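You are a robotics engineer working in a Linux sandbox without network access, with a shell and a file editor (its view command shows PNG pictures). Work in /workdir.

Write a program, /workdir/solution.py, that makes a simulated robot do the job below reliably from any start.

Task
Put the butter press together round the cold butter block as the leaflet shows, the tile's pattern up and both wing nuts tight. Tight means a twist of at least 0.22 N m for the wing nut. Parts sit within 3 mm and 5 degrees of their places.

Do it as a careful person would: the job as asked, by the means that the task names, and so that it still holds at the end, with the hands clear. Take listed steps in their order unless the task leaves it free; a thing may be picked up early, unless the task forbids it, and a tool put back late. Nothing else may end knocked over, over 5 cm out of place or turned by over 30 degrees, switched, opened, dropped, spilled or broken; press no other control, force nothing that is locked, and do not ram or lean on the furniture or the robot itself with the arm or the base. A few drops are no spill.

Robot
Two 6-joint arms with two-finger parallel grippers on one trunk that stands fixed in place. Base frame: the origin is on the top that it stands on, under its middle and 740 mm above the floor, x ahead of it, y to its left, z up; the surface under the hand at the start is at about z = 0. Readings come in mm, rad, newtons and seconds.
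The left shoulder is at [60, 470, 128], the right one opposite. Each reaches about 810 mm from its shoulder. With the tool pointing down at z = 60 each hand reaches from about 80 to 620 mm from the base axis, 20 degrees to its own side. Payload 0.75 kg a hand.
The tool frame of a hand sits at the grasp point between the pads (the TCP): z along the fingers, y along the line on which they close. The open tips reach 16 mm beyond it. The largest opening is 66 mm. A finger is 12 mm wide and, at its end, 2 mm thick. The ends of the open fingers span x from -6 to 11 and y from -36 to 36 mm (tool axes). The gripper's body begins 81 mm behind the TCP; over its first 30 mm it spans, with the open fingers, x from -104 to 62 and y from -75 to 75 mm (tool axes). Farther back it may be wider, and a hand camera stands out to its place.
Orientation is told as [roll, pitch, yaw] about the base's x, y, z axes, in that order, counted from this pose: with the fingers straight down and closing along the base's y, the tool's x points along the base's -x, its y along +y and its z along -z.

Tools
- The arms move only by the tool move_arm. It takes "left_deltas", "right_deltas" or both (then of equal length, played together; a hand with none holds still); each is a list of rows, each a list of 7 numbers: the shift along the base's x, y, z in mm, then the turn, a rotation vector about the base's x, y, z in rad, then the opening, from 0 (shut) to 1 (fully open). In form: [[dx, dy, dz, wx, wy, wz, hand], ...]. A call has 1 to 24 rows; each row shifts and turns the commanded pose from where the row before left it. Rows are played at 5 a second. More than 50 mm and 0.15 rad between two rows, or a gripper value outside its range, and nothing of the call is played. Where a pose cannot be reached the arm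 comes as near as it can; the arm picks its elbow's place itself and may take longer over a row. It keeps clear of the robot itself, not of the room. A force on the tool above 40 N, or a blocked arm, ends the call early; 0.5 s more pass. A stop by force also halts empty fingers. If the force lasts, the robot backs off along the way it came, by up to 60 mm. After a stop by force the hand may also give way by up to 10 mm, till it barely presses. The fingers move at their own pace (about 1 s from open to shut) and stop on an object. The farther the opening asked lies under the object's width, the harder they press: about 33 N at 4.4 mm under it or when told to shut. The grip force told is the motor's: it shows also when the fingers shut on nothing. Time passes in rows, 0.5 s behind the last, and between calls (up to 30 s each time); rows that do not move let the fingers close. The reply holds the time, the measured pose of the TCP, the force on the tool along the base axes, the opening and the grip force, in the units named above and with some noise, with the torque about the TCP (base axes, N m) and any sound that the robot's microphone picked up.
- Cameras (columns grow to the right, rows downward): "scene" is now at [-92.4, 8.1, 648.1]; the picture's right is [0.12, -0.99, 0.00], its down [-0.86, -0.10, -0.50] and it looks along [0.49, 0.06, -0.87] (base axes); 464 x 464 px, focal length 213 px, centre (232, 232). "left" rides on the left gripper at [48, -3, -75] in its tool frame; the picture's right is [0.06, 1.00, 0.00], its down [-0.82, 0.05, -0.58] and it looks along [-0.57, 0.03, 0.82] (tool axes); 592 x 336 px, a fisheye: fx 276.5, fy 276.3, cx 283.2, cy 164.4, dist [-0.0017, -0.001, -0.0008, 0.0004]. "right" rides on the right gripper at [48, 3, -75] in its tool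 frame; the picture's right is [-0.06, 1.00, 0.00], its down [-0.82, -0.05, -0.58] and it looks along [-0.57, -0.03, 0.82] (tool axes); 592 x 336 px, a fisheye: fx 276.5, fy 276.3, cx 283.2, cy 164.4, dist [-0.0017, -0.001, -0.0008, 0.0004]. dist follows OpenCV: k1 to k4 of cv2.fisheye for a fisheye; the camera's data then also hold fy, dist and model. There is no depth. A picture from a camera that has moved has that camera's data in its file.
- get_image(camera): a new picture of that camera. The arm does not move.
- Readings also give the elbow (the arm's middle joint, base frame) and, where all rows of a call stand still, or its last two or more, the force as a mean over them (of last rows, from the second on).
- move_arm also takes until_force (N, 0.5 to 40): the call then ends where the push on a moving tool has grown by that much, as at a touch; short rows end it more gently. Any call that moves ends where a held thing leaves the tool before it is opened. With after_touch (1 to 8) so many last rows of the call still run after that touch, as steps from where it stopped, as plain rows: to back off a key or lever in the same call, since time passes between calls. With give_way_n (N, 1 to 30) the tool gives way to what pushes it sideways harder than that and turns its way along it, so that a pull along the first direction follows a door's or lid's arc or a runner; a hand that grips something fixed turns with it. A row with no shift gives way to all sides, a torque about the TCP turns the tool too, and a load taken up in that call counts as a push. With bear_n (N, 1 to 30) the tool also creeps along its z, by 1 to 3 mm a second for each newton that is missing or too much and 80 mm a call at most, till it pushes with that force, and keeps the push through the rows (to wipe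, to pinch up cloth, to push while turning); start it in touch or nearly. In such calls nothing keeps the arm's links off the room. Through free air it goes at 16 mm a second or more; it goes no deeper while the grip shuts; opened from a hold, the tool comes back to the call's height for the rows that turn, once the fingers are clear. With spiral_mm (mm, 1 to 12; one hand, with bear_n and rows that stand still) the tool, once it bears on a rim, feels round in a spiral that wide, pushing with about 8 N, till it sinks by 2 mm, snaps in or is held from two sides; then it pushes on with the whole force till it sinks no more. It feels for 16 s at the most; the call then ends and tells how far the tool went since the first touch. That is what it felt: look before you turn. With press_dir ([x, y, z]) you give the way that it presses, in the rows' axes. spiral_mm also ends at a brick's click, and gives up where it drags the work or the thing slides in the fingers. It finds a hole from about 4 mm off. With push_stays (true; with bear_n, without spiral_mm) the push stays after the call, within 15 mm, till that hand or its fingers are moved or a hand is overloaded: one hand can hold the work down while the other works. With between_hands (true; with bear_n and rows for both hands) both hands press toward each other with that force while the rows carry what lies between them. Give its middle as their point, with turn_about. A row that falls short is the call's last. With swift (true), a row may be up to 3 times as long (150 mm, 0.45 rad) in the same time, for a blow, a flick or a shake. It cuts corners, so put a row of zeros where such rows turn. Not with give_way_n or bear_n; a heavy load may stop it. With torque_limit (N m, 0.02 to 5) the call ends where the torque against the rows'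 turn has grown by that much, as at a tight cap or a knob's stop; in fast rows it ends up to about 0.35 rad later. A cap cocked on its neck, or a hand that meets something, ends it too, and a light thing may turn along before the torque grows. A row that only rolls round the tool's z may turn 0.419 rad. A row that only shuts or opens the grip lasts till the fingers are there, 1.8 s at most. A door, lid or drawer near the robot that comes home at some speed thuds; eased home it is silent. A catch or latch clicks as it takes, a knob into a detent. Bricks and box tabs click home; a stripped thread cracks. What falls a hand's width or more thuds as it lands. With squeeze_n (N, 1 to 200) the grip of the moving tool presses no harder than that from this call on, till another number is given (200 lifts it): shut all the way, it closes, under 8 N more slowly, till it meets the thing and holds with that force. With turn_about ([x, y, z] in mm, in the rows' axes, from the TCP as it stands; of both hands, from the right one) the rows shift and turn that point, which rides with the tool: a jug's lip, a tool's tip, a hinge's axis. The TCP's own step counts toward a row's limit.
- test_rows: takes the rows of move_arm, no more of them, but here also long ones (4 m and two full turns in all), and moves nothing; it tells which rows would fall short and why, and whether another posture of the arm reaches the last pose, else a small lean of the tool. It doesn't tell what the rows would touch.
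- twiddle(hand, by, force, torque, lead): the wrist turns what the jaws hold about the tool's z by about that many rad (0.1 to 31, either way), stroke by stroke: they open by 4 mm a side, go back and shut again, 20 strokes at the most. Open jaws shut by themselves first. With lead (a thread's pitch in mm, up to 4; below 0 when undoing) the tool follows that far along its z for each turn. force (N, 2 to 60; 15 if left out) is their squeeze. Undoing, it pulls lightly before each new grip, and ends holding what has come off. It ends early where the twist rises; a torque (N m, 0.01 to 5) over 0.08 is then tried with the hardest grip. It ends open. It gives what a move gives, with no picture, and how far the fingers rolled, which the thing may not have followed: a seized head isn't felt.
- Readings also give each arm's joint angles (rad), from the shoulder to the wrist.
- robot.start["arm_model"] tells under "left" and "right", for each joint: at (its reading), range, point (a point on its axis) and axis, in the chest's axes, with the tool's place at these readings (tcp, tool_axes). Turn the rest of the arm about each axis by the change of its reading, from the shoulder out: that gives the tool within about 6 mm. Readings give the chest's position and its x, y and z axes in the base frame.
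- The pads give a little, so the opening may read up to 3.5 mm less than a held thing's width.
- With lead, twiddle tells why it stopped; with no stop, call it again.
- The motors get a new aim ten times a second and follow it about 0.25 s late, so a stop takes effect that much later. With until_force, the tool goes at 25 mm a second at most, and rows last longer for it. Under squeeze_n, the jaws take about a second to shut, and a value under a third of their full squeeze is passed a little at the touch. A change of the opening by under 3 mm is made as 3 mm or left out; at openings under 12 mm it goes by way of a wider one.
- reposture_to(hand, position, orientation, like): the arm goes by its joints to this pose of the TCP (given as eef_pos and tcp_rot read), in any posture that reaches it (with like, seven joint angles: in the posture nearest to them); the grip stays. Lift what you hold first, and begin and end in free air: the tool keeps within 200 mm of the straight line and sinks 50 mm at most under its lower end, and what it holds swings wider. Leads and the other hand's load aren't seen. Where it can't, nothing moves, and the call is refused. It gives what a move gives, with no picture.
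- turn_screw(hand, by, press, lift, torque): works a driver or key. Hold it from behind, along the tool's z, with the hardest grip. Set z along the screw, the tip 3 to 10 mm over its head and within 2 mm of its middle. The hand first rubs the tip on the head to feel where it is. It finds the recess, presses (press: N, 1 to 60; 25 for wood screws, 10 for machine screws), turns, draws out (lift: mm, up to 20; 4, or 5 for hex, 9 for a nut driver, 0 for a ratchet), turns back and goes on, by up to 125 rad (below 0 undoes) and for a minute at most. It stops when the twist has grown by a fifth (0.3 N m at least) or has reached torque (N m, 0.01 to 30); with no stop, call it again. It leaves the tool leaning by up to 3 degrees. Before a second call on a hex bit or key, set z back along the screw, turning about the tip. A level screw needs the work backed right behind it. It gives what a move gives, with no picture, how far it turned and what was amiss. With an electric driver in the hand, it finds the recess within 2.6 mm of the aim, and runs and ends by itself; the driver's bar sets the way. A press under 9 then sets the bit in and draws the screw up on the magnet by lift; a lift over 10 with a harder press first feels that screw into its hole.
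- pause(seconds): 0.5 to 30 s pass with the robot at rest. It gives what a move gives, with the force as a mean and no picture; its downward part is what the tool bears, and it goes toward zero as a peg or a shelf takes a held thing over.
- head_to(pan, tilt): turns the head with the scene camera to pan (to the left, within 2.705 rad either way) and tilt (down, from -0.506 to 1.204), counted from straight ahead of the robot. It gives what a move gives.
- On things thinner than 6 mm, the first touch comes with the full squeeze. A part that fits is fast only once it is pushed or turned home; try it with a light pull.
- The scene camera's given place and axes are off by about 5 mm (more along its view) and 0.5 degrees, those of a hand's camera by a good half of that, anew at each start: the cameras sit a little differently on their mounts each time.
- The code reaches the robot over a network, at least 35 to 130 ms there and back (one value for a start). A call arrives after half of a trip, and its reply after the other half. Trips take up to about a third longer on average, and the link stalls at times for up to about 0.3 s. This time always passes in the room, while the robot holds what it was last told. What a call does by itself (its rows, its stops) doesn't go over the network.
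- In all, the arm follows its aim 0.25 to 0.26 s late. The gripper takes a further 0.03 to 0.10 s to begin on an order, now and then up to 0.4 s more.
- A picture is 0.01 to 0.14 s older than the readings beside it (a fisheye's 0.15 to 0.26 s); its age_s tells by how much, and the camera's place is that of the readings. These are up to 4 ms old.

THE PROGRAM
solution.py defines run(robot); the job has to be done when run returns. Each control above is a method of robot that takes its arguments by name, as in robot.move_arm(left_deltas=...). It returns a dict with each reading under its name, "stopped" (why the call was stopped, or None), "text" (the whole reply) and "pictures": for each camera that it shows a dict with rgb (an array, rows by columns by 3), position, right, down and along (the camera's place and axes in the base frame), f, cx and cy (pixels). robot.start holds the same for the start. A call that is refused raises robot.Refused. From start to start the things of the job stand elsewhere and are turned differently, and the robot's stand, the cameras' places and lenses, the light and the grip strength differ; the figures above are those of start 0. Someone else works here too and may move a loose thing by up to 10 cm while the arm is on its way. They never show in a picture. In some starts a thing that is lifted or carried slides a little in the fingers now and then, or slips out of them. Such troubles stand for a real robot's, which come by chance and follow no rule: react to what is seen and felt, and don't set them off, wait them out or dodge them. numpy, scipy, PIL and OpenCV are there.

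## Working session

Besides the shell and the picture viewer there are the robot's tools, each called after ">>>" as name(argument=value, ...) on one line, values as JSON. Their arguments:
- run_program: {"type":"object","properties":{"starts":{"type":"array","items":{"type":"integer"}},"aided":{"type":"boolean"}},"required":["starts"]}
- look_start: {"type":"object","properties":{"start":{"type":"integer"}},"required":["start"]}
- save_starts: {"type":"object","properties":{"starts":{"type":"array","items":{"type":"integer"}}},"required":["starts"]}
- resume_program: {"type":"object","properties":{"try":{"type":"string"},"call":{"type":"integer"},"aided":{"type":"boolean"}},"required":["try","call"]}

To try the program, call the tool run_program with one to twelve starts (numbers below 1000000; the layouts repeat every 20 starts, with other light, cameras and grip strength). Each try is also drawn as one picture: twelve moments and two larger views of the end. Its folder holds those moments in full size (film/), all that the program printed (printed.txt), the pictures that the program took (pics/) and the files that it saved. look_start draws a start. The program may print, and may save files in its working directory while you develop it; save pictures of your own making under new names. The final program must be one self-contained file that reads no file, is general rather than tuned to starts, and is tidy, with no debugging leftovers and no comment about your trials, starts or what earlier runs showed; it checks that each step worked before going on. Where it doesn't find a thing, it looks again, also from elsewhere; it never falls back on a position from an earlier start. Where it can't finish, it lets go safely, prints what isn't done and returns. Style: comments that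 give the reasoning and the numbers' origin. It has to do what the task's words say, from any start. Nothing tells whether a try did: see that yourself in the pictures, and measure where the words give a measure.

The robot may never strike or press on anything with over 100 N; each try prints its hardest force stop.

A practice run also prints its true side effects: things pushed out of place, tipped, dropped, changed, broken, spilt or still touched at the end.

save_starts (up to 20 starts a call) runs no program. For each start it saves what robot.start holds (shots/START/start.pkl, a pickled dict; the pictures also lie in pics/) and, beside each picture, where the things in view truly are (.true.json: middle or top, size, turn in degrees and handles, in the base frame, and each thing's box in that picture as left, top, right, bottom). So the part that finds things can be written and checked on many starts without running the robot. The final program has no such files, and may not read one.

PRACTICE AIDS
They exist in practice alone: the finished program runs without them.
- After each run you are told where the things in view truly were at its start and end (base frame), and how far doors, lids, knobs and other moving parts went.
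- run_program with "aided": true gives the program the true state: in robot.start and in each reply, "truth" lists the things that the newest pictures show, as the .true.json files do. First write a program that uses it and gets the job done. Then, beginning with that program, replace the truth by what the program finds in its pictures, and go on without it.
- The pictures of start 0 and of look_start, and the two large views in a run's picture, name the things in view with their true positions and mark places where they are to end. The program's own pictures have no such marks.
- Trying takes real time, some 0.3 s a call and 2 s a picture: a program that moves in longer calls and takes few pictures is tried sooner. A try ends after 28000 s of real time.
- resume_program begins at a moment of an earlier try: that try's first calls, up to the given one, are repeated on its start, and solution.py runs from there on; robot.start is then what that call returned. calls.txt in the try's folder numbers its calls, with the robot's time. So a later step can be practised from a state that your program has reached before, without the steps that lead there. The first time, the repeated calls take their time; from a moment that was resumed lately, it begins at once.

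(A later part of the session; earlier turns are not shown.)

```bash
cd /workdir && cat dev/p1_arm.py dev/p2_vision.py
```

```text
from collections import namedtuple
from dataclasses import dataclass
from functools import lru_cache
from itertools import product

import cv2
import numpy as np
from scipy.optimize import least_squares
from scipy.spatial.transform import Rotation
np.set_printoptions(precision=2, suppress=True, linewidth=170)  # DEV
def mm(p): return (six(p) * [1e3, 1e3, 1e3, 1, 1, 1]).round(1)  # DEV
def log(*a): print(*[round(float(x), 2) if isinstance(x, (float, np.floating)) else x for x in a])  # DEV
class DEV: draw = save = truth = staticmethod(lambda *a: None)  # DEV


class Mishap(Exception):
    """A step did not go as planned. It may be tried again."""


class Slip(Mishap):
    """The robot has felt something leave its fingers."""


# ---------------------------------------------------------------------------
# Poses: 4 x 4 matrices, in mm and rad
# ---------------------------------------------------------------------------


def pose(rotation=np.eye(3), place=(0, 0, 0)):
    result = np.eye(4)
    result[:3, :3], result[:3, 3] = rotation, place
    return result


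def shift(x=0, y=0, z=0):
    return pose(place=(x, y, z))


def turn(x=0, y=0, z=0):
    """The turn by a rotation vector."""
    return pose(cv2.Rodrigues(np.array([x, y, z], float))[0])


def nudge(step):
    """The pose for six numbers: a rotation vector and a shift."""
    return shift(*step[3:]) @ turn(*step[:3])


def six(p):
    """The inverse of nudge."""
    return np.r_[Rotation.from_matrix(p[:3, :3]).as_rotvec(), p[:3, 3]]


def inv(p):
    return pose(p[:3, :3].T, -p[:3, :3].T @ p[:3, 3])


def apply(p, points):
    return np.asarray(points, float) @ p[:3, :3].T + p[:3, 3]


def heading(p):
    return np.arctan2(p[1, 0], p[0, 0])


def flat(p):
    """A pose, set level on the table."""
    return shift(*p[:2, 3]) @ turn(z=heading(p))


def slope(p):
    """The angle between a pose's z and the vertical."""
    return np.arccos(np.clip(p[2, 2], -1, 1))


def distance(a, b):
    return np.linalg.norm(a[:3, 3] - b[:3, 3])


def between(a, b, share):
    step = six(inv(a) @ b)
    return a @ nudge(share * step)


def ring(count, span=2 * np.pi):
    """Turns about z, spread evenly."""
    return [turn(z=span * i / count) for i in range(count)]


def pointing_down(yaw=0, lean=0):
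    """The tool's turn when it faces along yaw, its fingers leaning ahead."""
    return turn(z=yaw) @ turn(y=np.pi - lean)


# ---------------------------------------------------------------------------
# The arms
# ---------------------------------------------------------------------------

# Link lengths and joint ranges as in robot.start["arm_model"]. Here the
# shoulder and elbow angles count from the upright and the straight arm.
UPPER_ARM, FOREARM, WRIST_TO_TCP = 305.9, 300.0, 200.0
JOINT_LOW = np.array([-3.0, -1.55, 0.22, -2.0, 0.25, -2.98])
JOINT_HIGH = np.array([3.0, 1.38, 2.85, 2.0, 2.12, 2.98])
FULL_OPENING = 66.0
# A joint stays where it is while its command is within about 0.01 rad (the
# shoulder) or 0.006 rad (the others). These steps cross that band both ways.
TAKE_UP = np.array([0.020, 0.030, 0.016, 0.020, 0.020, 0.025])


class Arm:
    """One arm. Poses given to it and by it are true ones, as far as its joint
    offsets are known; `aim` is the command, in the robot's own terms."""

    def __init__(self, robot, side, readings):
        self.robot, self.side, self.readings = robot, side, readings
        model = robot.start["arm_model"][side]
        self.shoulder = np.add(model["point"][1], robot.start["chest position"])
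        self.offsets = np.zeros(6)
        self.aim = self.sent = self.read()
        self.opening = FULL_OPENING

    def forward(self, q):
        upper = turn(z=q[0]) @ turn(y=q[1])
        fore = upper @ turn(y=q[2])
        tool = fore @ turn(z=q[3]) @ turn(y=q[4]) @ turn(z=q[5])
        tool[:3, 3] = (self.shoulder + UPPER_ARM * upper[:3, 2]
                       + FOREARM * fore[:3, 2] + WRIST_TO_TCP * tool[:3, 2])
        return tool

    def stretch(self, tool):
        """The distance from the shoulder to the wrist."""
        return np.linalg.norm(apply(tool, (0, 0, -WRIST_TO_TCP)) - self.shoulder)

    def joints(self, tool):
        """Joint angles for a pose; out of reach, those of the straight arm."""
        x, y, z = apply(tool, (0, 0, -WRIST_TO_TCP)) - self.shoulder
        cosine = (x * x + y * y + z * z - UPPER_ARM ** 2 - FOREARM ** 2) / (2 * UPPER_ARM * FOREARM)
        elbow = np.arccos(np.clip(cosine, -1, 1))
        swing = np.arctan2(y, x)
        lift = np.arctan2(np.hypot(x, y), z) - np.arctan2(
            FOREARM * np.sin(elbow), UPPER_ARM + FOREARM * np.cos(elbow))
        wrist = (turn(z=swing) @ turn(y=lift + elbow))[:3, :3].T @ tool[:3, :3]
        return np.array([swing, lift, elbow, np.arctan2(wrist[1, 2], wrist[0, 2]),
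                         np.arccos(np.clip(wrist[2, 2], -1, 1)), np.arctan2(wrist[2, 1], -wrist[2, 0])])

    def reaches(self, tool):
        q = self.joints(tool) - self.offsets
        return bool(np.all(q > JOINT_LOW) and np.all(q < JOINT_HIGH))

    def read(self):
        roll_pitch_yaw = self.readings[self.side + "_tcp_rot"]
        return pose(Rotation.from_euler("xyz", roll_pitch_yaw).as_matrix(),
                    self.readings[self.side + "_eef_pos"]) @ pointing_down()

    def true(self, read):
        return self.forward(self.joints(read) + self.offsets)

    def command(self, tool):
        return self.forward(self.joints(tool) - self.offsets)

    @property
    def tool(self):
        return self.true(self.read())

    @property
    def wrist(self):
        return self.joints(self.tool)[5]

    @property
    def width(self):
        return self.readings[self.side + "_gripper_width"]

    @property
    def force(self):
        return np.array(self.readings[self.side + "_wrist_force"])

    @property
    def twist(self):
        """The torque against a clockwise turn, seen from above."""
        return self.readings[self.side + "_torque"][2]

    def send(self, steps, opening, **options):
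        """Plays rows of six numbers. Tells whether a torque limit ended them;
        any other stop is a mishap."""
        if opening is not None:
            self.opening = float(np.clip(opening, 0, FULL_OPENING))
        for first in range(0, len(steps), 24):
            rows = [[*map(float, step), self.opening / FULL_OPENING] for step in steps[first:first + 24]]
            try:
                self.readings.update(self.robot.move_arm(**{self.side + "_deltas": rows}, **options))
            except self.robot.Refused as refusal:
                self.readings["stopped"] = str(refusal)
            for row in rows:
                self.sent = turn(*row[3:6]) @ self.sent
            stopped = self.readings["stopped"] or ""
            if stopped or "out of reach" in self.readings["text"]:
                # Either way the robot's command is no longer the one sent.
                short, self.aim, self.sent = distance(self.aim, self.read()), self.read(), self.read()
                log("  !", self.robot.n, stopped[:90], short)
                if "torque grew" in stopped:
                    return True
                if stopped or short > 25:
                    raise (Slip if "left the tool" in stopped else Mishap)(stopped or "a place is out of reach")
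                break
        return False

    def play(self, aims, opening=None, still=0, pace=40.0, **options):
        """Runs through commanded poses, at most `pace` mm a row, and then
        stands still for some rows."""
        steps = []
        for aim in aims:
            spin = six(aim @ inv(self.aim))[:3]
            count = int(max(distance(aim, self.aim) / pace, np.linalg.norm(spin) / 0.14)) + 1
            steps += [np.r_[aim[:3, 3] - self.aim[:3, 3], spin] / count] * count
            self.aim = aim
        return self.send(steps + [np.zeros(6)] * still, opening, **options)

    def roll(self, angle, pace, opening=None, sink=0.0, still=0, **options):
        """Turns the last joint alone, at most `pace` rad a row."""
        count = int(abs(angle) / pace) + 1
        self.aim = shift(z=-sink) @ self.aim @ turn(z=angle)
        steps = [np.r_[0, 0, -sink, angle * self.sent[:3, 2]] / count] * count
        return self.send(steps + [np.zeros(6)] * still, opening, **options)

    def swing(self, start, goal):
        """Poses from one to another with all joints moving evenly, which
        stays within reach and within the joints' ranges."""
        a, b = self.joints(start), self.joints(goal)
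        count = int(np.max(np.abs(b - a) / [0.06, 0.06, 0.08, 0.12, 0.12, 0.12])) + 1
        return [self.forward(a + (b - a) * (i + 1) / count) for i in range(count)]
from p1_arm import *  # DEV

# ---------------------------------------------------------------------------
# Shapes, and fitting their edges to a picture
# ---------------------------------------------------------------------------


class Shape:
    """A solid of plates (a convex outline in x and z, counterclockwise, and its
    two faces' y) and upright cylinders (x, y, radius, z0, z1), less cuts and
    bores of the same kinds, with points strewn along its edges."""

    def __init__(self, plates=(), rounds=(), cuts=(), bores=(), lines=(), spacing=3.0):
        self.rounds = np.reshape([*rounds, *bores], (-1, 5)).astype(float)
        self.signs = np.repeat([1, -1, 1, -1], [len(plates), len(cuts), len(rounds), len(bores)])
        self.flanks, self.spacing = rounds, spacing
        faces, seams = [], []
        for outline, *sides in (*plates, *cuts):
            near, far = (np.insert(np.array(outline, float), 1, y, axis=1) for y in sides)
            along = np.roll(near, -1, axis=0) - near
            out = np.cross((0, 1, 0), along) / np.linalg.norm(along, axis=1, keepdims=True)
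            planes = np.r_[np.c_[out, np.sum(out * near, 1)], [(0, -1, 0, -sides[0]), (0, 1, 0, sides[1])]]
            faces.append(np.resize(planes, (8, 4)))
            for i in range(len(near)):
                seams += [(near[i], near[i] + along[i], out[i], planes[-2, :3]),
                          (far[i], far[i] + along[i], out[i], planes[-1, :3]), (near[i], far[i], out[i], out[i - 1])]
        self.faces = np.reshape(faces, (-1, 8, 4))
        points, ways = [], []
        for a, b, first, second in seams:
            on, way = self.strew(a, b)
            keep = self.is_edge(on, first, second)
            points.append(on[keep]), ways.append(way[keep])
        for x, y, radius, *levels in self.rounds:
            angle = np.linspace(0, 2 * np.pi, max(16, int(2 * np.pi * radius / spacing)), False)
            out = np.c_[np.cos(angle), np.sin(angle), 0 * angle]
            for z in levels:
                on = radius * out + (x, y, z)
                keep = self.is_edge(on, out, np.eye(3)[2])
                points.append(on[keep]), ways.append(np.cross(out, (0, 0, 1))[keep])
        for ends in lines:
            on, way = self.strew(*np.array(ends, float))
            points.append(on), ways.append(way)
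        self.points, self.ways = np.vstack(points), np.vstack(ways)
        self.middle, self.half = (self.points.min(0) + self.points.max(0)) / 2, np.ptp(self.points, axis=0) / 2

    def strew(self, a, b):
        length = np.linalg.norm(b - a)
        count = max(2, int(length / self.spacing))
        share = (np.arange(count)[:, None] + 0.5) / count
        return a + share * (b - a), np.tile((b - a) / length, (count, 1))

    def across_faces(self, vectors):
        return np.tensordot(vectors, self.faces[..., :3], (1, 2))

    def holds(self, points):
        p = points[:, None]
        in_plate = np.all(self.across_faces(points) < self.faces[..., 3], axis=2)
        x, y, radius, low, high = self.rounds.T
        in_round = (np.hypot(p[..., 0] - x, p[..., 1] - y) < radius) & (p[..., 2] > low) & (p[..., 2] < high)
        return np.c_[in_plate, in_round] @ self.signs > 0

    def is_edge(self, points, a, b):
        """Of the four quarters round a true edge, one or three are solid."""
        return sum(self.holds(points + 0.1 * (i * a + j * b)) * 1 for i in (-1, 1) for j in (-1, 1)) % 2 == 1

    def hides(self, points, eye):
        """Whether the line of sight to each point runs through the solid."""
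        p, ray = points[:, None], (eye - points + 1e-6)[:, None]
        outward = self.across_faces(ray[:, 0])
        cross = (self.faces[..., 3] - self.across_faces(points)) / outward
        enter, leave = np.where(outward < 0, cross, 0).max(2), np.where(outward > 0, cross, 1).min(2)
        off, flat = p[..., :2] - self.rounds[:, :2], ray[..., :2]
        square = np.sum(flat * flat, 2)
        middle = -np.sum(off * flat, 2) / square
        half = np.sqrt(np.maximum(middle ** 2 - (np.sum(off * off, 2) - self.rounds[:, 2] ** 2) / square, 0))
        a, b = (self.rounds[:, 3] - p[..., 2]) / ray[..., 2], (self.rounds[:, 4] - p[..., 2]) / ray[..., 2]
        enter = np.c_[enter, np.maximum(middle - half, np.minimum(a, b))]
        leave = np.c_[leave, np.minimum(middle + half, np.maximum(a, b))]
        inside = np.maximum(np.minimum(leave, 1) - np.maximum(enter, 0), 0) @ self.signs
        return inside * np.linalg.norm(ray[:, 0], axis=1) > 0.3

    def edges(self, eye):
        """The edge points that an eye sees, and the way the edge runs at each."""
        points, ways = [self.points], [self.ways]
        for x, y, radius, low, high in self.flanks:
            toward = np.arctan2(eye[1] - y, eye[0] - x)
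            aside = np.arccos(min(1, radius / (np.hypot(eye[0] - x, eye[1] - y) + 1e-6)))
            for angle in (toward - aside, toward + aside):
                foot = np.array([x + radius * np.cos(angle), y + radius * np.sin(angle), 0])
                on, way = self.strew(foot + (0, 0, low), foot + (0, 0, high))
                points.append(on), ways.append(way)
        points, ways = np.vstack(points), np.vstack(ways)
        seen = ~self.hides(points, eye)
        return points[seen], ways[seen]


def sample(image, pixels, how=cv2.INTER_LINEAR):
    """The image's values at an array of pixel places (a by b by 2)."""
    return cv2.remap(image, pixels.astype(np.float32), None, how)


# A fit's pose; the share of the edges in view that agree with it; the share
# of the edges that are in view; and what it tells, as an information matrix.
Fit = namedtuple("Fit", "place score share told")
# A tint is a range of red less green and one of green less blue, both as
# shares of the sum of the three.
ANY_TINT = (-1.0, 1.0), (-1.0, 1.0)


class Picture:
    """A hand camera's picture, and where the camera was."""

    def __init__(self, data, camera=np.eye(4)):
        self.data, self.camera, self.rgb = data, camera, data["rgb"]
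        self.focal, self.centre = np.float32([[data["f"], data["fy"]], [data["cx"], data["cy"]]])
        self.dist = np.float32(data["dist"])
        # The lens leaves the corners black, beyond about 1.06 rad from the axis.
        self.free = np.zeros(self.rgb.shape[:2], np.uint8)
        cv2.circle(self.free, tuple(map(int, self.centre)), int(1.06 * data["f"]), 1, -1)
        self.free[:3] = self.free[-3:] = self.free[:, :3] = self.free[:, -3:] = 0
        # Shapes, with their poses, that may stand in front of what is looked for.
        self.others = []

    def project(self, points):
        return self.lens(apply(inv(self.camera), points))

    def lens(self, points):
        """Pixels of points in the camera's axes, by OpenCV's fisheye model."""
        radius = np.hypot(points[..., 0], points[..., 1]) + 1e-9
        angle = np.arctan2(radius, points[..., 2])
        k, square = self.dist, np.minimum(angle * angle, 1.7)
        bent = angle * (1 + square * (k[0] + square * (k[1] + square * (k[2] + square * k[3]))))
        return points[..., :2] * (bent / radius)[..., None] * self.focal + self.centre

    def cover(self, points, margin=3):
        """The free part of the picture, less the outline round these points."""
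        hull = cv2.convexHull(np.rint(self.project(points)).astype(np.int32))
        free = cv2.fillConvexPoly(self.free.copy(), hull, 0)
        return cv2.polylines(free, [hull], True, 0, 2 * margin)

    def outline(self, shape, place):
        """A shape's edge points in free view, their pixels and normals, and
        their share of all that face the camera."""
        points, ways = shape.edges((inv(place) @ self.camera)[:3, 3])
        pixels = self.project(apply(place, points))
        along = self.project(apply(place, points + 0.1 * ways)) - pixels
        along /= np.linalg.norm(along, axis=1, keepdims=True) + 1e-12
        seen = sample(self.free, pixels[None], cv2.INTER_NEAREST)[0] > 0
        for other, where in self.others:
            seen[seen] = ~other.hides(apply(inv(where) @ place, points[seen]), (inv(where) @ self.camera)[:3, 3])
        return points[seen], pixels[seen], along[seen] @ [[0, 1], [-1, 0]], seen.mean()

    def near(self, tint):
        """1 within 3 px of a tint, else 0."""
        red, green, blue = cv2.GaussianBlur(np.float32(self.rgb), (0, 0), 1).transpose(2, 0, 1)
        chroma = np.dstack([red - green, green - blue]) / (red + green + blue + 30)[..., None]
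        return cv2.dilate(cv2.inRange(chroma, *zip(*tint)), np.ones((7, 7))) / np.float32(255)

    @lru_cache(maxsize=12)
    def slopes(self, blur=0):
        """The slopes of the three colours to the right and downward. They
        count against the brightness round them, so that shade hides no edge."""
        if blur:
            return [cv2.GaussianBlur(image, (0, 0), blur) for image in self.slopes()]
        rgb = np.float32(self.rgb)
        smooth = cv2.GaussianBlur(rgb, (0, 0), 0.7)
        gain = 20 / (cv2.GaussianBlur(rgb @ np.full(3, 1 / 3, np.float32), (0, 0), 6)[..., None] + 40)
        return [cv2.Sobel(smooth, -1, 1, 0) * gain, cv2.Sobel(smooth, -1, 0, 1) * gain]

    def match(self, pixels, normals, reach):
        """For each edge point, how far along its normal the picture has an
        edge (a near and strong one is preferred), how clear that is, and on
        which side it is brighter."""
        steps = np.arange(-2 * reach - 1, 2 * reach + 1.1, 0.5)
        across = pixels[:, None] + steps[:, None] * normals[:, None]
        along = normals[:, None] @ [[0, 1], [-1, 0]]
        slope_across = sum(sample(image, across + offset * along, cv2.INTER_CUBIC) * normals[:, axis, None, None]
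                           for offset in (-1, 0, 1) for axis, image in enumerate(self.slopes()))
        strength = np.linalg.norm(slope_across, axis=2) / 3
        before, here, after = strength[:, :-2], strength[:, 1:-1], strength[:, 2:]
        merit = ((here > before) & (here >= after)) * here / (here + 10) * np.exp(-0.5 * (steps[1:-1] / reach) ** 2)
        best = np.arange(len(pixels)), merit.argmax(1)
        before, here, after, found = before[best], here[best], after[best], merit[best] > 0
        offset = steps[best[1] + 1] + found * 0.25 * (before - after) / np.minimum(before - 2 * here + after, -1e-6)
        bright_side = slope_across[best[0], best[1] + 1].sum(1) / (27 ** 0.5 * here + 1e-6)
        return offset, found * here ** 2 / (here ** 2 + 25), bright_side


def fit(pictures, shape, guess, doubt, start=None, farthest=2.5):
    """The pose near a guess at which a shape's edges lie on the pictures'.
    `doubt` is the guess's spread: three turns and three shifts, along the
    shape's axes and about its middle."""
    # A seventh unknown is how far bright faces spill over their edges, in px.
    place, prior = guess if start is None else start, np.diag(1 / np.square([*doubt, 0.25]))
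    middle = shift(*shape.middle)
    for reach in (*np.geomspace(farthest, 1, int(2 * farthest) + 1), 1):
        rows, shares = [], []
        for picture in pictures:
            points, pixels, normals, share = picture.outline(shape, place)
            shares.append(share)
            if len(points) >= 12:
                offset, clear, bright_side = picture.match(pixels, normals, reach)
                moved = picture.project(apply(place, points[:, None] + 0.01 * np.eye(3)))
                pull = np.einsum("nij,nj->ni", moved - pixels[:, None], normals) / 0.01
                # Neighbouring points err alike, so all count as 60 of 0.4 px.
                worth = np.full(len(points), min(1, 60 / len(points)) / 0.4 ** 2)
                rows.append(np.c_[offset, clear, worth, np.cross(points - shape.middle, pull), pull, -bright_side])
        if not rows:
            return Fit(guess, 0.0, 0.0, np.zeros((6, 6)))
        (offset, clear, worth), jacobian = np.vstack(rows)[:, :3].T, np.vstack(rows)[:, 3:]
        step, away = np.zeros(7), np.r_[six(inv(guess @ middle) @ place @ middle), 0]
        for _ in range(3):
            weight = worth * clear / (1 + (2 * (offset - jacobian @ step) / reach) ** 2)
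            told = jacobian.T @ (weight[:, None] * jacobian)
            step = np.linalg.solve(told + prior, jacobian.T @ (weight * offset) - prior @ away)
        place = place @ middle @ nudge(step[:6]) @ inv(middle)
    return Fit(place, float(np.mean(clear * np.exp(-(offset - jacobian @ step) ** 2))), max(shares), told[:6, :6])


def lattice(pictures, shape, guess, doubt, size=20000, tries=4):
    """Tries a lattice of poses out to twice the doubt. Returns the best few
    that differ, as (merit, pose), and the lattice's pitch in px."""
    views = []
    for picture in pictures:
        points, pixels, normals, _ = picture.outline(shape, guess)
        if len(points) >= 12:
            every = slice(None, None, len(points) * len(pictures) // 120 + 1)
            views.append((picture, points[every] - shape.middle, pixels[every], normals[every]))
    if not views:
        return [(0.0, guess)], 1.5
    middle = guess @ shift(*shape.middle)
    # How the points move across their edges with each of the six freedoms;
    # the lattice runs along the mixes of these that move them most.
    moves = np.vstack([np.transpose([np.sum((picture.project(apply(middle @ nudge(step), points)) - pixels) * normals, 1)
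                                     for step in 0.01 * np.diag(doubt)]) / 0.01
                       for picture, points, pixels, normals in views])
    _, sizes, mixes = np.linalg.svd(moves / np.sqrt(len(moves)), full_matrices=False)
    pitch = 1.5
    while np.prod(2 * np.rint(2 * sizes / pitch) + 1) > size:
        pitch *= 1.05
    grid = np.meshgrid(*[np.arange(-n, n + 1) * 2 / (n + 0.5) for n in np.rint(2 * sizes / pitch)])
    mixed = np.stack(grid, -1).reshape(-1, 6)
    steps = mixed @ mixes * doubt
    spun = Rotation.from_rotvec(steps[:, :3]).as_matrix()
    merit = np.zeros(len(steps))
    for (picture, points, _, normals), first in product(views, range(0, len(steps), 1000)):
        some, seen = slice(first, first + 1000), inv(picture.camera) @ middle
        where = picture.lens(np.float32(points) @ np.float32(seen[:3, :3] @ spun[some]).transpose(0, 2, 1)
                             + np.float32(apply(seen, steps[some, None, 3:])))
        across = sum(sample(image, where) * np.float32(normals[:, axis, None])
                     for axis, image in enumerate(picture.slopes(round(2 * pitch) / 4)))
        strength = np.sqrt(np.einsum("ijk,ijk->ij", across, across))
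        free = sample(picture.free, where, cv2.INTER_NEAREST)
        merit[some] += np.where(free, strength / (strength + 12 / pitch), 0.2).sum(1) / len(moves)
    found = []
    for _ in range(min(tries, len(merit))):
        best = merit.argmax()
        found.append((merit[best], middle @ nudge(steps[best]) @ shift(*-shape.middle)))
        merit[np.linalg.norm((mixed - mixed[best]) * sizes, axis=1) < 2.5] = 0
    return found, pitch


def search(pictures, shape, guess, doubt, tries=4, size=20000):
    """As fit, for a guess too rough for it."""
    starts, pitch = lattice(pictures, shape, guess, doubt, size, tries)
    return best_of(fit(pictures, shape, guess, doubt, start, pitch + 1) for _, start in starts)


def best_of(fits):
    return max(fits, key=lambda found: found.score)


def orient(pictures, shape, middle, turns, doubt, tries=5):
    """As search, for a thing that may lie in any of several ways."""
    starts = [(*found[0], pitch) for found, pitch in (
        lattice(pictures, shape, shift(*middle) @ way @ shift(*-shape.middle), doubt, 1500, 1) for way in turns)]
    starts.sort(key=lambda start: -start[0])
    return best_of(search(pictures, shape, place, np.multiply(doubt, [1, 1, 1, 0.5, 0.5, 0.5]), 2, 3000)
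                   for _, place, _ in starts[:tries])


def edge_maps(pictures, grid, tint):
    """How clear an edge of each of eight directions, beside a tint, is at each
    point of a grid in the room. In the mean over the pictures, only edges that
    really lie at the grid's height stay sharp."""
    total, count = np.zeros((8, *grid.shape[:2]), np.float32), np.zeros(grid.shape[:2], np.float32)
    for picture in pictures:
        pixels = picture.project(grid).astype(np.float32)
        steep = picture.camera[2, 3] - grid[..., 2] > 0.65 * np.linalg.norm(grid[..., :2] - picture.camera[:2, 3], axis=2)
        free = steep & (sample(picture.free, pixels, cv2.INTER_NEAREST) > 0)
        # The picture's slopes, turned from its own axes to the grid's.
        slopes = [sample(image, pixels)[free] for image in picture.slopes()]
        ways = [np.gradient(pixels, axis=axis)[free] for axis in (0, 1)]
        scale = np.sqrt(np.sum(np.square(ways), (0, 2)) / 2)[:, None] + 1e-6
        gx, gy = ((slopes[0] * way[:, :1] + slopes[1] * way[:, 1:]) / scale for way in ways)
        xx, xy, yy = np.sum([gx * gx, gx * gy, gy * gy], 2) * sample(picture.near(tint), pixels)[free]
        for i, angle in enumerate(np.arange(8) * np.pi / 8):
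            along = np.maximum((xx - yy) * np.cos(2 * angle) + 2 * xy * np.sin(2 * angle), 0) / (xx + yy + 60)
            total[i][free] += along * along
        count += free
    return (total + 0.02) / (count + 0.3)


def scan(pictures, shape, attitude, ground, count, turns=2, tint=ANY_TINT):
    """The likeliest poses of a shape on a grid of ground points, by the
    outline that it has from above. Returns (merit, pose) pairs."""
    cell = ground[1, 0, 0] - ground[0, 0, 0]
    attitude = shift(*-apply(attitude, shape.middle) * (1, 1, 0) - (0, 0, apply(attitude, shape.points)[:, 2].min())) @ attitude
    points, ways = shape.edges(apply(inv(attitude), (0, 0, 5000)))
    points, ways = apply(attitude, points), ways @ attitude[:3, :3].T
    level = np.percentile(points[:, 2], 75)
    keep = np.flatnonzero((np.abs(points[:, 2] - level) < 6) & (np.abs(ways[:, 2]) < 0.5))
    keep = keep[::len(keep) // 70 + 1]
    reach = int(np.linalg.norm(points[keep, :2], axis=1).max() / cell) + 2
    maps = [np.pad(cv2.GaussianBlur(cv2.dilate(image, np.ones((2, 2))), (0, 0), 0.6), reach)
            for image in edge_maps(pictures, ground + (0, 0, level), tint)]
    rows, columns = ground.shape[:2]
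    yaws = np.linspace(0, 2 * np.pi / turns, int(4 * reach / turns) + 1, False)
    best, best_yaw = np.zeros((2, rows, columns), np.float32)
    for yaw in yaws:
        cells = np.rint(apply(turn(z=yaw), points[keep])[:, :2] / cell).astype(int) + reach
        bins = np.rint((np.arctan2(ways[keep, 1], ways[keep, 0]) + yaw) * 8 / np.pi + 4).astype(int) % 8
        merit = sum(maps[i][row:row + rows, column:column + columns] for i, (row, column) in zip(bins, cells)) / len(keep)
        best_yaw[merit > best], best = yaw, np.maximum(merit, best)
    found = []
    for _ in range(count):
        row, column = np.unravel_index(best.argmax(), best.shape)
        found.append((best[row, column], shift(*ground[row, column]) @ turn(z=best_yaw[row, column]) @ attitude))
        cv2.circle(best, (int(column), int(row)), int(20 / cell), 0, -1)
    return found
```

```bash
cd /workdir && cat dev/p3_parts.py dev/p4_hand.py
```

```text
from p2_vision import *  # DEV

# ---------------------------------------------------------------------------
# The parts. Sizes in mm, measured in the hand cameras' pictures. Each part's
# origin is under its middle, with x along its length and z up.
# ---------------------------------------------------------------------------

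BOTH = (-1, 1)
MAT_TOP, BASE_TOP, FLOOR, ROD_TOP = 8.0, 30.0, 22.0, 136.5
# A nut slides down a rod's bare end to the thread, and is screwed to the collar.
THREAD_TOP, COLLAR_TOP, PITCH = 125.5, 118.0, 1.25
ROD_X, SLOT_Y, NOTCH_X, HOLE_X, HOLE_Y = 100.0, 34.0, 56.0, 28.0, 48.0


def box(half_x, half_y, low, high, x=0.0, y=0.0):
    return [(x - half_x, low), (x + half_x, low), (x + half_x, high), (x - half_x, high)], y - half_y, y + half_y


def base_with(*plates):
    return Shape([box(125, 68, 3, BASE_TOP), *plates],
                 rounds=[(i * ROD_X, 0, 3.8, BASE_TOP, ROD_TOP) for i in BOTH],
                 cuts=[box(49.5, 25.3, FLOOR, BASE_TOP)] + [box(78.5, 6.45, FLOOR, BASE_TOP, y=i * SLOT_Y) for i in BOTH],
                 bores=[(i * HOLE_X, j * HOLE_Y, 4.8, 12, BASE_TOP) for i in BOTH for j in BOTH], spacing=4)


BASE, BASE_AND_BAR = base_with(), base_with(box(117.9, 16, 91.7, 106))
# The tile's twelve printed ovals, as short tangents, fix its pose better than
# its pale outline does, and they show only while the pattern is up.
TILE = Shape([box(48.3, 24.6, 0.5, 20)], lines=[
    [(i * x + 4.1 * np.cos(a + da), j * 7.5 + 4.9 * np.sin(a + da), 20) for da in (-0.12, 0.12)]
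    for i in BOTH for j in BOTH for x in (12.5, 22.5, 32.5) for a in np.arange(6) * np.pi / 3])
BUTTER = Shape([box(45.1, 23.3, 0.5, 33.3)])
LONG_BOARD = Shape([box(77.9, 6, 0, 64)], cuts=[box(6.5, 6, 36, 64, x=i * NOTCH_X) for i in BOTH])
END_BOARD = Shape([box(53.8, 6, 0, 56)], cuts=[box(6.6, 6, 0, 28.8, x=i * SLOT_Y) for i in BOTH])
PEG = Shape(rounds=[(0, 0, 4.6, 0, 18), (0, 0, 6.9, 18, 61.7)], spacing=1.5)
BAR = Shape([box(48, 26.4, 0.5, 15.7), box(117.9, 16, 15.7, 30)], bores=[(i * ROD_X, 0, 4.8, 15.7, 30) for i in BOTH])
COLLAR = Shape(rounds=[(0, 0, 13, 0, 12)], bores=[(0, 0, 4.5, 0, 12)], spacing=1.5)
WING = np.array([(7, 2.6), (16.6, 5.3), (22, 13.4), (21, 24), (14, 25), (7, 13)])
NUT = Shape([(WING, -1.5, 1.5), (WING[::-1] * (-1, 1), -1.5, 1.5)], rounds=[(0, 0, 8.6, 0, 12)],
            bores=[(0, 0, 4.2, 0, 12)], spacing=1.5)
MAT = Shape([box(130, 140, 0, MAT_TOP)], spacing=6)
# The leaflet is an A3 card that leans back by 30 degrees. It is known by its
# sides and by its dark plan of the press; its origin is under its foot.
CARD = apply(turn(y=0.53), [(0, y, z) for y in range(-210, 211, 15) for z in range(0, 316, 15)])
LEAFLET = Shape(spacing=5, lines=apply(turn(y=0.53), [[(0, i * 210, 30), (0, i * 210, 200)] for i in BOTH]
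                                       + [[(0, y, 16), (0, y, 86)] for y in (-61, -189)]
                                       + [[(0, -61, z), (0, -189, z)] for z in (16, 86)]))

# A finger in the tool's axes, with y counted outward from its pad: the tip's
# near and far corner, and points far up the outer and the inner edge.
FINGER = np.array([[8.82, 0.34, 17.4], [-0.98, -0.11, 16.2], [18.38, 23.88, -32.6], [-20.82, 5.53, -37.39]])


def finger(points, side, width):
    return (np.asarray(points, float) + (0, width / 2, 0)) * (1, side, 1)


def finger_edges(width):
    lines = []
    for side in BOTH:
        near, far, outer, inner = finger(FINGER, side, width)
        for a, b, first, last in ((near, outer, 0.04, 0.88), (near, far, 0.12, 0.88), (far, inner, 0.04, 1)):
            lines.append((a + first * (b - a), a + last * (b - a)))
    return Shape(lines=lines, spacing=1.5)


def mask_fingers(picture, tool, width):
    """Takes the fingers out of a picture's free part: the blade, and the boss
    and carrier behind it, which fill the picture's lower corners."""
    blade = [*FINGER, (-30, 9, -62), (-30, 40, -66), (20, 4, -48)]
    boss = [(25.5, 0, -42), (25.5, 29, -42), (25.5, 29, -56), (25.5, 0, -56), (20, 29, -36), (20, 0, -36),
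            (-5, 4, -66), (0, 70, -68), (20, 50, -62)]
    for side in BOTH:
        for corners in (blade, boss):
            corners = finger(corners, side, width)
            along = corners[:, None] + np.linspace(0, 1, 5)[:, None, None, None] * (corners - corners[:, None])
            picture.free = picture.cover(apply(tool, along.reshape(-1, 3)))


# The tips' corners, and the corners of the gripper's body and of its camera.
TIP_CORNERS = [(x, 2, 17) for x in (-1, 9)]
BODY_CORNERS = np.array([(x, side * y, z) for side in BOTH for x, y, z in (
    (-104, 30, -81), (-104, 30, -111), (-30, 75, -81), (30, 75, -81), (65, 25, -63), (65, 25, -111))])


def gripper_depth(points, opening):
    """How deep points (tool axes) lie in the room that the gripper takes up,
    the gap between its fingers included. Below zero they lie outside."""
    x, y, back = points[:, 0], np.abs(points[:, 1]), 17 - points[:, 2]
    fingers = [back, 110 - back, x + 1 + 0.37 * back, 9 + 0.3 * back - x, opening / 2 + 2 + 0.46 * back - y]
    body = [back - 90, 230 - back, x + 104, 65 - x, 75 - y]
    return np.maximum(np.min(fingers, 0), np.min(body, 0))


def tips(x=0, y=0, z=0, yaw=0, lean=0):
    """The tool's pose with the middle of its fingertips at a point."""
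    return shift(x, y, z) @ pointing_down(yaw, lean) @ shift(x=-4, z=-17)


@dataclass(eq=False)
class Kind:
    """A kind of part, and how it is found, taken and put in."""
    name: str
    shape: Shape
    side: str               # the hand on whose side it is laid out
    seats: list             # its places, counted from the base
    grip: np.ndarray        # the tool's pose on it for putting it in
    width: float            # its width there
    opening: float          # the fingers' opening on the way to it
    entry: float            # how far over its seat it first meets the press
    hover: float            # how far over its seat it is clear of everything
    loose: float = 2.5      # how far over its seat it is safely in
    drop: float = 3.0       # how far over its seat it may be let go
    foot: float = 0.0       # the height on it that first meets the press
    lean: tuple = (0.02, 0.03)  # how it leans outward, along x and y, to go in
    aside: tuple = (0, 0)   # how far outward it is held meanwhile
    sweep: tuple = (9, 5.5)  # how far it is wiggled, first outward along x
    symmetry: int = 2       # in how many turns about z it looks the same
    turns: int = 2          # in how many turns about z it may go in
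    squeeze: float = 200    # the most that it may be squeezed with, in N
    own_eye: bool = False   # whether the hand that holds it sees it well
    tint: tuple = ANY_TINT
    plain: float = 0.6      # the score of a fit at which it counts as seen
    rests: tuple = ()       # other ways to lie, each with the regrips it needs
    steady: float = 0.1     # how far off such a way it may be set down
    pinches: tuple = ()     # pairs of points at which it can be turned over
    room: float = 14        # by how much the fingers open beyond them

    def __post_init__(self):
        self.rests = [(np.eye(4), 0), *self.rests]
        self.ups = np.array([[*(rest @ spin)[2, :3], regrips] for rest, regrips in self.rests for spin in ring(self.symmetry)])

    def alike(self, rest):
        """In how many turns about the vertical it looks the same at a rest."""
        return self.symmetry if abs(rest[2, 2]) > 0.99 else 1

    def unrest(self, ups):
        """For directions (part axes) that are to point up: 10 for each regrip
        that would be left to do, and up to 4 for being set down askew."""
        askew = np.arccos(np.clip(ups @ self.ups[:, :3].T, -1, 1)) / self.steady
        return np.min(10 * self.ups[:, 3] + 4 * askew + 40 * (askew > 1), -1)


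def across(half, *places):
    """Pinches across y at some (x, z)."""
    return [[(x, -half, z), (x, half, z)] for x, z in places]


def all_round(radius, z):
    return [apply(spin, across(radius, (0, z))[0]) for spin in ring(12, np.pi)]


def ears(inner, outer, z):
    """Pinches between a board's notches and its ends."""
    return [[(i * inner, 0, z), (i * outer, 0, z)] for i in BOTH]


QUARTER = np.pi / 2
ON_END, ON_SIDE = turn(y=QUARTER), turn(x=QUARTER)
# In the leaflet's order. The grips on the tile and the butter lean so that
# the gripper's body passes the rods. The butter breaks under a full grip. The
# pegs are held so that the fingers' narrower side faces the boards.
KINDS = [
    Kind("pattern tile", TILE, "right", [shift(z=FLOOR)], tips(z=10.5, lean=0.19), 50, 66, entry=8, hover=13,
         own_eye=True, plain=0.55, rests=[(ON_END, 1), (ON_SIDE, 2), (turn(y=np.pi), 2)], steady=0.13,
         pinches=across(24.6, (-36, 10), (36, 10)) + [[(x, 0, 0), (x, 0, 20)] for x in (-30, 30)]),
    Kind("butter", BUTTER, "right", [shift(z=42)], tips(z=14, lean=0.1), 48, 66, entry=0, hover=6,
         lean=(0, 0), sweep=(0, 0), squeeze=8, tint=((-0.025, 0.08), (0.035, 1.0)), plain=0.35, rests=[(ON_END, 1), (ON_SIDE, 2)], steady=0.2,
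         pinches=across(23.3, (-25, 17), (25, 17)) + [[(x, 0, 0), (x, 0, 33)] for x in (-20, 20)]),
    Kind("long board", LONG_BOARD, "left", [shift(0, i * SLOT_Y, FLOOR) for i in BOTH], tips(z=54), 12, 30,
         entry=8, hover=60, lean=(0.015, 0.06), aside=(-1, 1.5),
         rests=[(ON_SIDE, 1)], pinches=ears(62.5, 77.9, 52), room=7),
    Kind("end board", END_BOARD, "left", [shift(i * NOTCH_X, 0, BASE_TOP) @ turn(z=QUARTER) for i in BOTH],
         tips(z=45), 12, 30, entry=56, hover=61, loose=22, drop=22, lean=(0.06, 0.015),
         rests=[(ON_SIDE, 1)], pinches=ears(40.6, 53.8, 12), room=7),
    Kind("peg", PEG, "left", [shift(i * HOLE_X, j * HOLE_Y, 12) @ turn(z=j * QUARTER) for j in BOTH for i in BOTH],
         tips(x=2.5, z=38), 14, 30, entry=18, hover=79, loose=11, lean=(-0.13, 0.01), aside=(2.5, 0.3), sweep=(-9, 0),
         symmetry=24, turns=1, own_eye=True, tint=((0.2, 1.0), (-1.0, 1.0)), plain=0.5,
         rests=[(ON_SIDE, 1)], pinches=all_round(6.9, 45)),
    Kind("plunger bar", BAR, "right", [shift(z=76)], tips(z=18.5), 32, 54,
         entry=45, hover=50, loose=7, foot=15.7, lean=(0.01, 0.06)),
    Kind("collar", COLLAR, "right", [shift(i * ROD_X, 0, 106) @ turn(z=QUARTER) for i in BOTH], tips(z=2), 26, 42,
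         entry=30.5, hover=37, loose=22, lean=(-0.2, 0), aside=(-2.5, 0), sweep=(9, 2), symmetry=24, own_eye=True,
         tint=((-0.02, 0.06), (-0.05, 0.06)), plain=0.5, rests=[(turn(x=0.55), 1), (ON_SIDE, 1)], steady=0.5,
         pinches=all_round(13, 6)),
    Kind("wing nut", NUT, "right", [shift(i * ROD_X, 0, THREAD_TOP) @ turn(z=QUARTER) for i in BOTH], tips(x=-2, z=1.5), 17, 34,
         entry=11, hover=17, loose=4.5, lean=(-0.2, 0), aside=(-2.5, 0), sweep=(9, 2), own_eye=True,
         tint=((-0.02, 0.2), (0.13, 1.0)), plain=0.5, steady=0.55,
         rests=[(ON_SIDE @ turn(z=roll), 1) for roll in (0, 0.35, -0.35)] + [(turn(x=2.05), 1)],
         pinches=[[(-22, 0, 12), (22, 0, 12)], [(0, 0, 0), (0, 0, 12)]]),
]


@dataclass(eq=False)
class Part:
    """A part's pose counts from the robot while it is loose, and from the base
    once it is put in."""
    kind: Kind
    place: np.ndarray

    @property
    def middle(self):
        return apply(self.place, self.kind.shape.middle)

    @property
    def points(self):
        return apply(self.place, self.kind.shape.points)
from p3_parts import *  # DEV

# ---------------------------------------------------------------------------
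# A hand: its camera, its calibration and its moves
# ---------------------------------------------------------------------------

# How far the joints' true angles may lie from their readings (one sigma).
OFFSET_DOUBT = np.array([0.015, 0.012, 0.012, 0.06, 0.03, 0.05])
VERBOSE = False  # DEV
ANY_POSE = np.array([0.1, 0.1, 0.1, 9, 9, 9])
TURN_ROUND = np.array([0, 0.022, 0.008, 0, 0.008, 0])
CLEAR_HEIGHT = ROD_TOP + 30


class Hand(Arm):
    def __init__(self, robot, side, readings):
        super().__init__(robot, side, readings)
        data = robot.start["pictures"][side]
        left, _, right = np.linalg.svd(np.transpose([data["right"], data["down"], data["along"]]))
        self.mount = inv(self.read()) @ pose(left @ right, data["position"])
        # The kind of part that it holds, and that part's pose in the tool's axes.
        self.held, self.grip = None, np.eye(4)
        # The fingers' opening when they took it.
        self.span = 0.0
        # Where this hand sees the base. The two hands differ by some mm.
        self.base = None
        self.outward = np.sign(self.shoulder[1])

    def snap(self):
        picture = Picture(self.robot.get_image(camera=self.side)["pictures"][self.side], self.tool @ self.mount)
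        picture.hand, picture.read, picture.width = self, self.read(), self.width
        return picture

    def look(self):
        picture = self.snap()
        mask_fingers(picture, self.tool, picture.width)
        return picture

    def hold(self, grip):
        """Notes how the load sits. The pads centre it and square it up, so
        only its shifts along them and its turn between them are taken."""
        about = shift(*(self.grip @ shift(*self.held.shape.middle))[:3, 3])
        _, pitch, _, x, _, z = six(inv(about) @ grip @ inv(self.grip) @ about)
        self.grip = about @ nudge([0, pitch, 0, x, 0, z]) @ inv(about) @ self.grip

    def has_lost(self):
        return bool(self.held) and self.width < 0.6 * self.span

    def update(self, pictures):
        """Tells pictures anew where they were taken from."""
        for picture in pictures:
            picture.camera = self.true(picture.read) @ self.mount

    def find_mount(self, pictures):
        """Finds where the camera sits from the open fingers in its pictures.
        In the mean of several, only the fingers stay sharp."""
        mean = Picture(dict(pictures[0].data, rgb=np.mean([p.rgb for p in pictures], 0, np.float32)), self.mount)
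        found = search([mean], finger_edges(pictures[0].width), np.eye(4), [0.005] * 3 + [3] * 3)
        if found.score > 0.6:
            self.mount = inv(found.place) @ self.mount
        self.update(pictures)
        for picture in pictures:
            mask_fingers(picture, self.true(picture.read), picture.width)

    def strain(self, tool):
        """How awkward a pose is for the arm."""
        q = self.joints(tool)
        return 100 * (not self.reaches(tool)) + max(self.stretch(tool) - 560, 0) / 10 + 0.3 * q[5] ** 2 + q[3] ** 2

    @property
    def foot(self):
        """What leads the way down, in the tool's axes."""
        return self.grip @ shift(z=self.held.foot) if self.held else shift(z=17)

    def within_reach(self, aim):
        """A commanded pose, leaned about its foot as far as the arm needs."""
        foot = shift(*(aim @ self.foot)[:3, 3])
        out = aim[:2, 3] - self.shoulder[:2]
        axis = np.array([out[1], -out[0], 0]) / np.linalg.norm(out)
        for lean in np.arange(0, 1.0, 0.01):
            leaned = foot @ turn(*lean * axis) @ inv(foot) @ aim
            if self.stretch(leaned) < 594 and self.joints(leaned)[4] < JOINT_HIGH[4]:
                return leaned
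        return aim

    def play(self, aims, *arguments, **options):
        aims = [self.within_reach(aim) for aim in aims]
        try:
            return super().play(aims, *arguments, **options)
        except Slip:
            # It also stops so for a part that is set down or let go.
            if self.held:
                raise
            return super().play(aims[-1:], *arguments, **options)

    def line(self, start, goal, pitch=30):
        count = int(distance(start, goal) / pitch) + 1
        return [self.within_reach(between(start, goal, (i + 1) / count)) for i in range(count)]

    def raised(self, aim, height):
        """A commanded pose, lifted till fingers and load are above a height."""
        load = [apply(self.grip, self.held.shape.points)] if self.held else []
        lowest = apply(self.true(aim), np.vstack([BODY_CORNERS, TIP_CORNERS, *load]))[:, 2].min()
        return shift(z=max(height - lowest, 0)) @ aim

    def route(self, goal, height):
        """The commanded poses up to a height, across, and down to a pose. The
        way down is slow, so that a force stop would come in time."""
        start, goal = self.aim, self.command(goal)
        up, down = self.line(start, self.raised(start, height)), self.line(goal, self.raised(goal, height), 18)
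        return up, self.swing(up[-1], down[-1]), down[-2::-1] + [self.within_reach(goal)]

    def travel(self, goal, opening=None, height=CLEAR_HEIGHT):
        self.play(sum(self.route(goal, height), []), opening, still=2)

    def park(self):
        spot = shift(260, 450 * self.outward, 260) @ pointing_down()
        if distance(self.tool, spot) > 30:
            self.travel(spot)

    def settle(self, goal, opening=None, rise=10.0, within=0.3, tries=4):
        """Comes to a pose precisely. Friction holds each joint short of its
        command, so every try backs off and lets all joints arrive from the
        side that they keep on the way down; what is missing is added. Arrivals
        scatter by about 0.5 mm, so a small miss is only half believed."""
        goal = self.within_reach(self.command(goal))
        q = self.joints(goal)
        way = np.where(self.joints(shift(z=-10) @ goal) - q < -0.001, -1, 1)
        back = shift(z=rise) @ self.forward(q - way * TAKE_UP)
        for _ in range(tries):
            self.play([back, back] + [between(back, goal, share) for share in (0.55, 0.85, 1)], opening, still=2)
            miss = six(inv(goal @ self.foot) @ self.read() @ self.foot)
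            size = np.linalg.norm(miss * [30, 30, 60, 1, 1, 0.3])
            self.aim = between(goal, self.read(), 1 if size > 2 else 0.5)
            if VERBOSE: print("   settle", (miss * [1e3, 1e3, 1e3, 1, 1, 1]).round(2))  # DEV
            if size < within:
                break

    def slide(self, step, opening=None, pace=10.0, still=2, **options):
        """Shifts the command by a step in the robot's axes."""
        self.play(self.line(self.aim, shift(*step) @ self.aim), opening, still, pace, **options)

    def rise(self, height, pace=8.0):
        """Lifts the tool straight up after a way down. The joints that turn
        round first cross their friction together, else the tool veers by 5 mm."""
        goal, q = self.tool[2, 3] + height, self.joints(self.aim)
        way = np.sign(np.round(self.joints(shift(z=10) @ self.aim) - q, 3))
        start = self.forward(q + way * TURN_ROUND)
        self.play([start] + self.line(start, shift(z=height) @ start), pace=pace, still=0)
        if self.tool[2, 3] < goal - 3:
            self.slide((0, 0, goal - self.tool[2, 3]), pace=pace, still=0)


# One look at a thing: the hand, its joint readings, the thing's middle in the
# tool's axes, and the weights that make a miss there a number of sigmas.
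Sighting = namedtuple("Sighting", "hand joints local weight")


def sighting(picture, shape, found):
    # Beyond a fit's own doubt, the arm's play moves the camera by this much.
    doubt = np.linalg.inv(found.told + 1e-3 * np.eye(6)) + np.diag(np.square([0.002] * 3 + [0.4] * 3))
    return Sighting(picture.hand, picture.hand.joints(picture.read),
                    picture.hand.mount @ inv(picture.camera) @ found.place @ shift(*shape.middle),
                    np.linalg.cholesky(np.linalg.inv(doubt)).T)


def calibrate(hands, things):
    """Finds the joint offsets under which things that lie on the table are
    seen level, at its height, and in one place from every side. Each thing
    comes as its shape and its sightings. Returns their poses."""
    count = 6 * len(hands)
    start = np.r_[np.ravel([hand.offsets for hand in hands]), np.zeros(4 * len(things))]
    scale = np.r_[np.tile(OFFSET_DOUBT, len(hands)), [10, 10, 1, 0.03] * len(things)]

    def seen(view, x):
        return view.hand.forward(view.joints + x[:count].reshape(-1, 6)[hands.index(view.hand)]) @ view.local

    first = [flat(seen(views[0], start) @ shift(*-shape.middle)) for shape, views in things]

    def places(x):
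        return [shift(*step[:3]) @ place @ turn(z=step[3]) for place, step in zip(first, x[count:].reshape(-1, 4))]

    def misses(x):
        result = [(x / scale)[:count], x[count + 2::4]]
        for (shape, views), place in zip(things, places(x)):
            result += [view.weight @ six(inv(seen(view, x)) @ place @ shift(*shape.middle)) for view in views]
        return np.concatenate(result)

    x = least_squares(misses, start, x_scale=scale, loss="soft_l1", f_scale=2, max_nfev=30).x
    for hand, offsets in zip(hands, x[:count].reshape(-1, 6)):
        hand.offsets = offsets
    return places(x)
```

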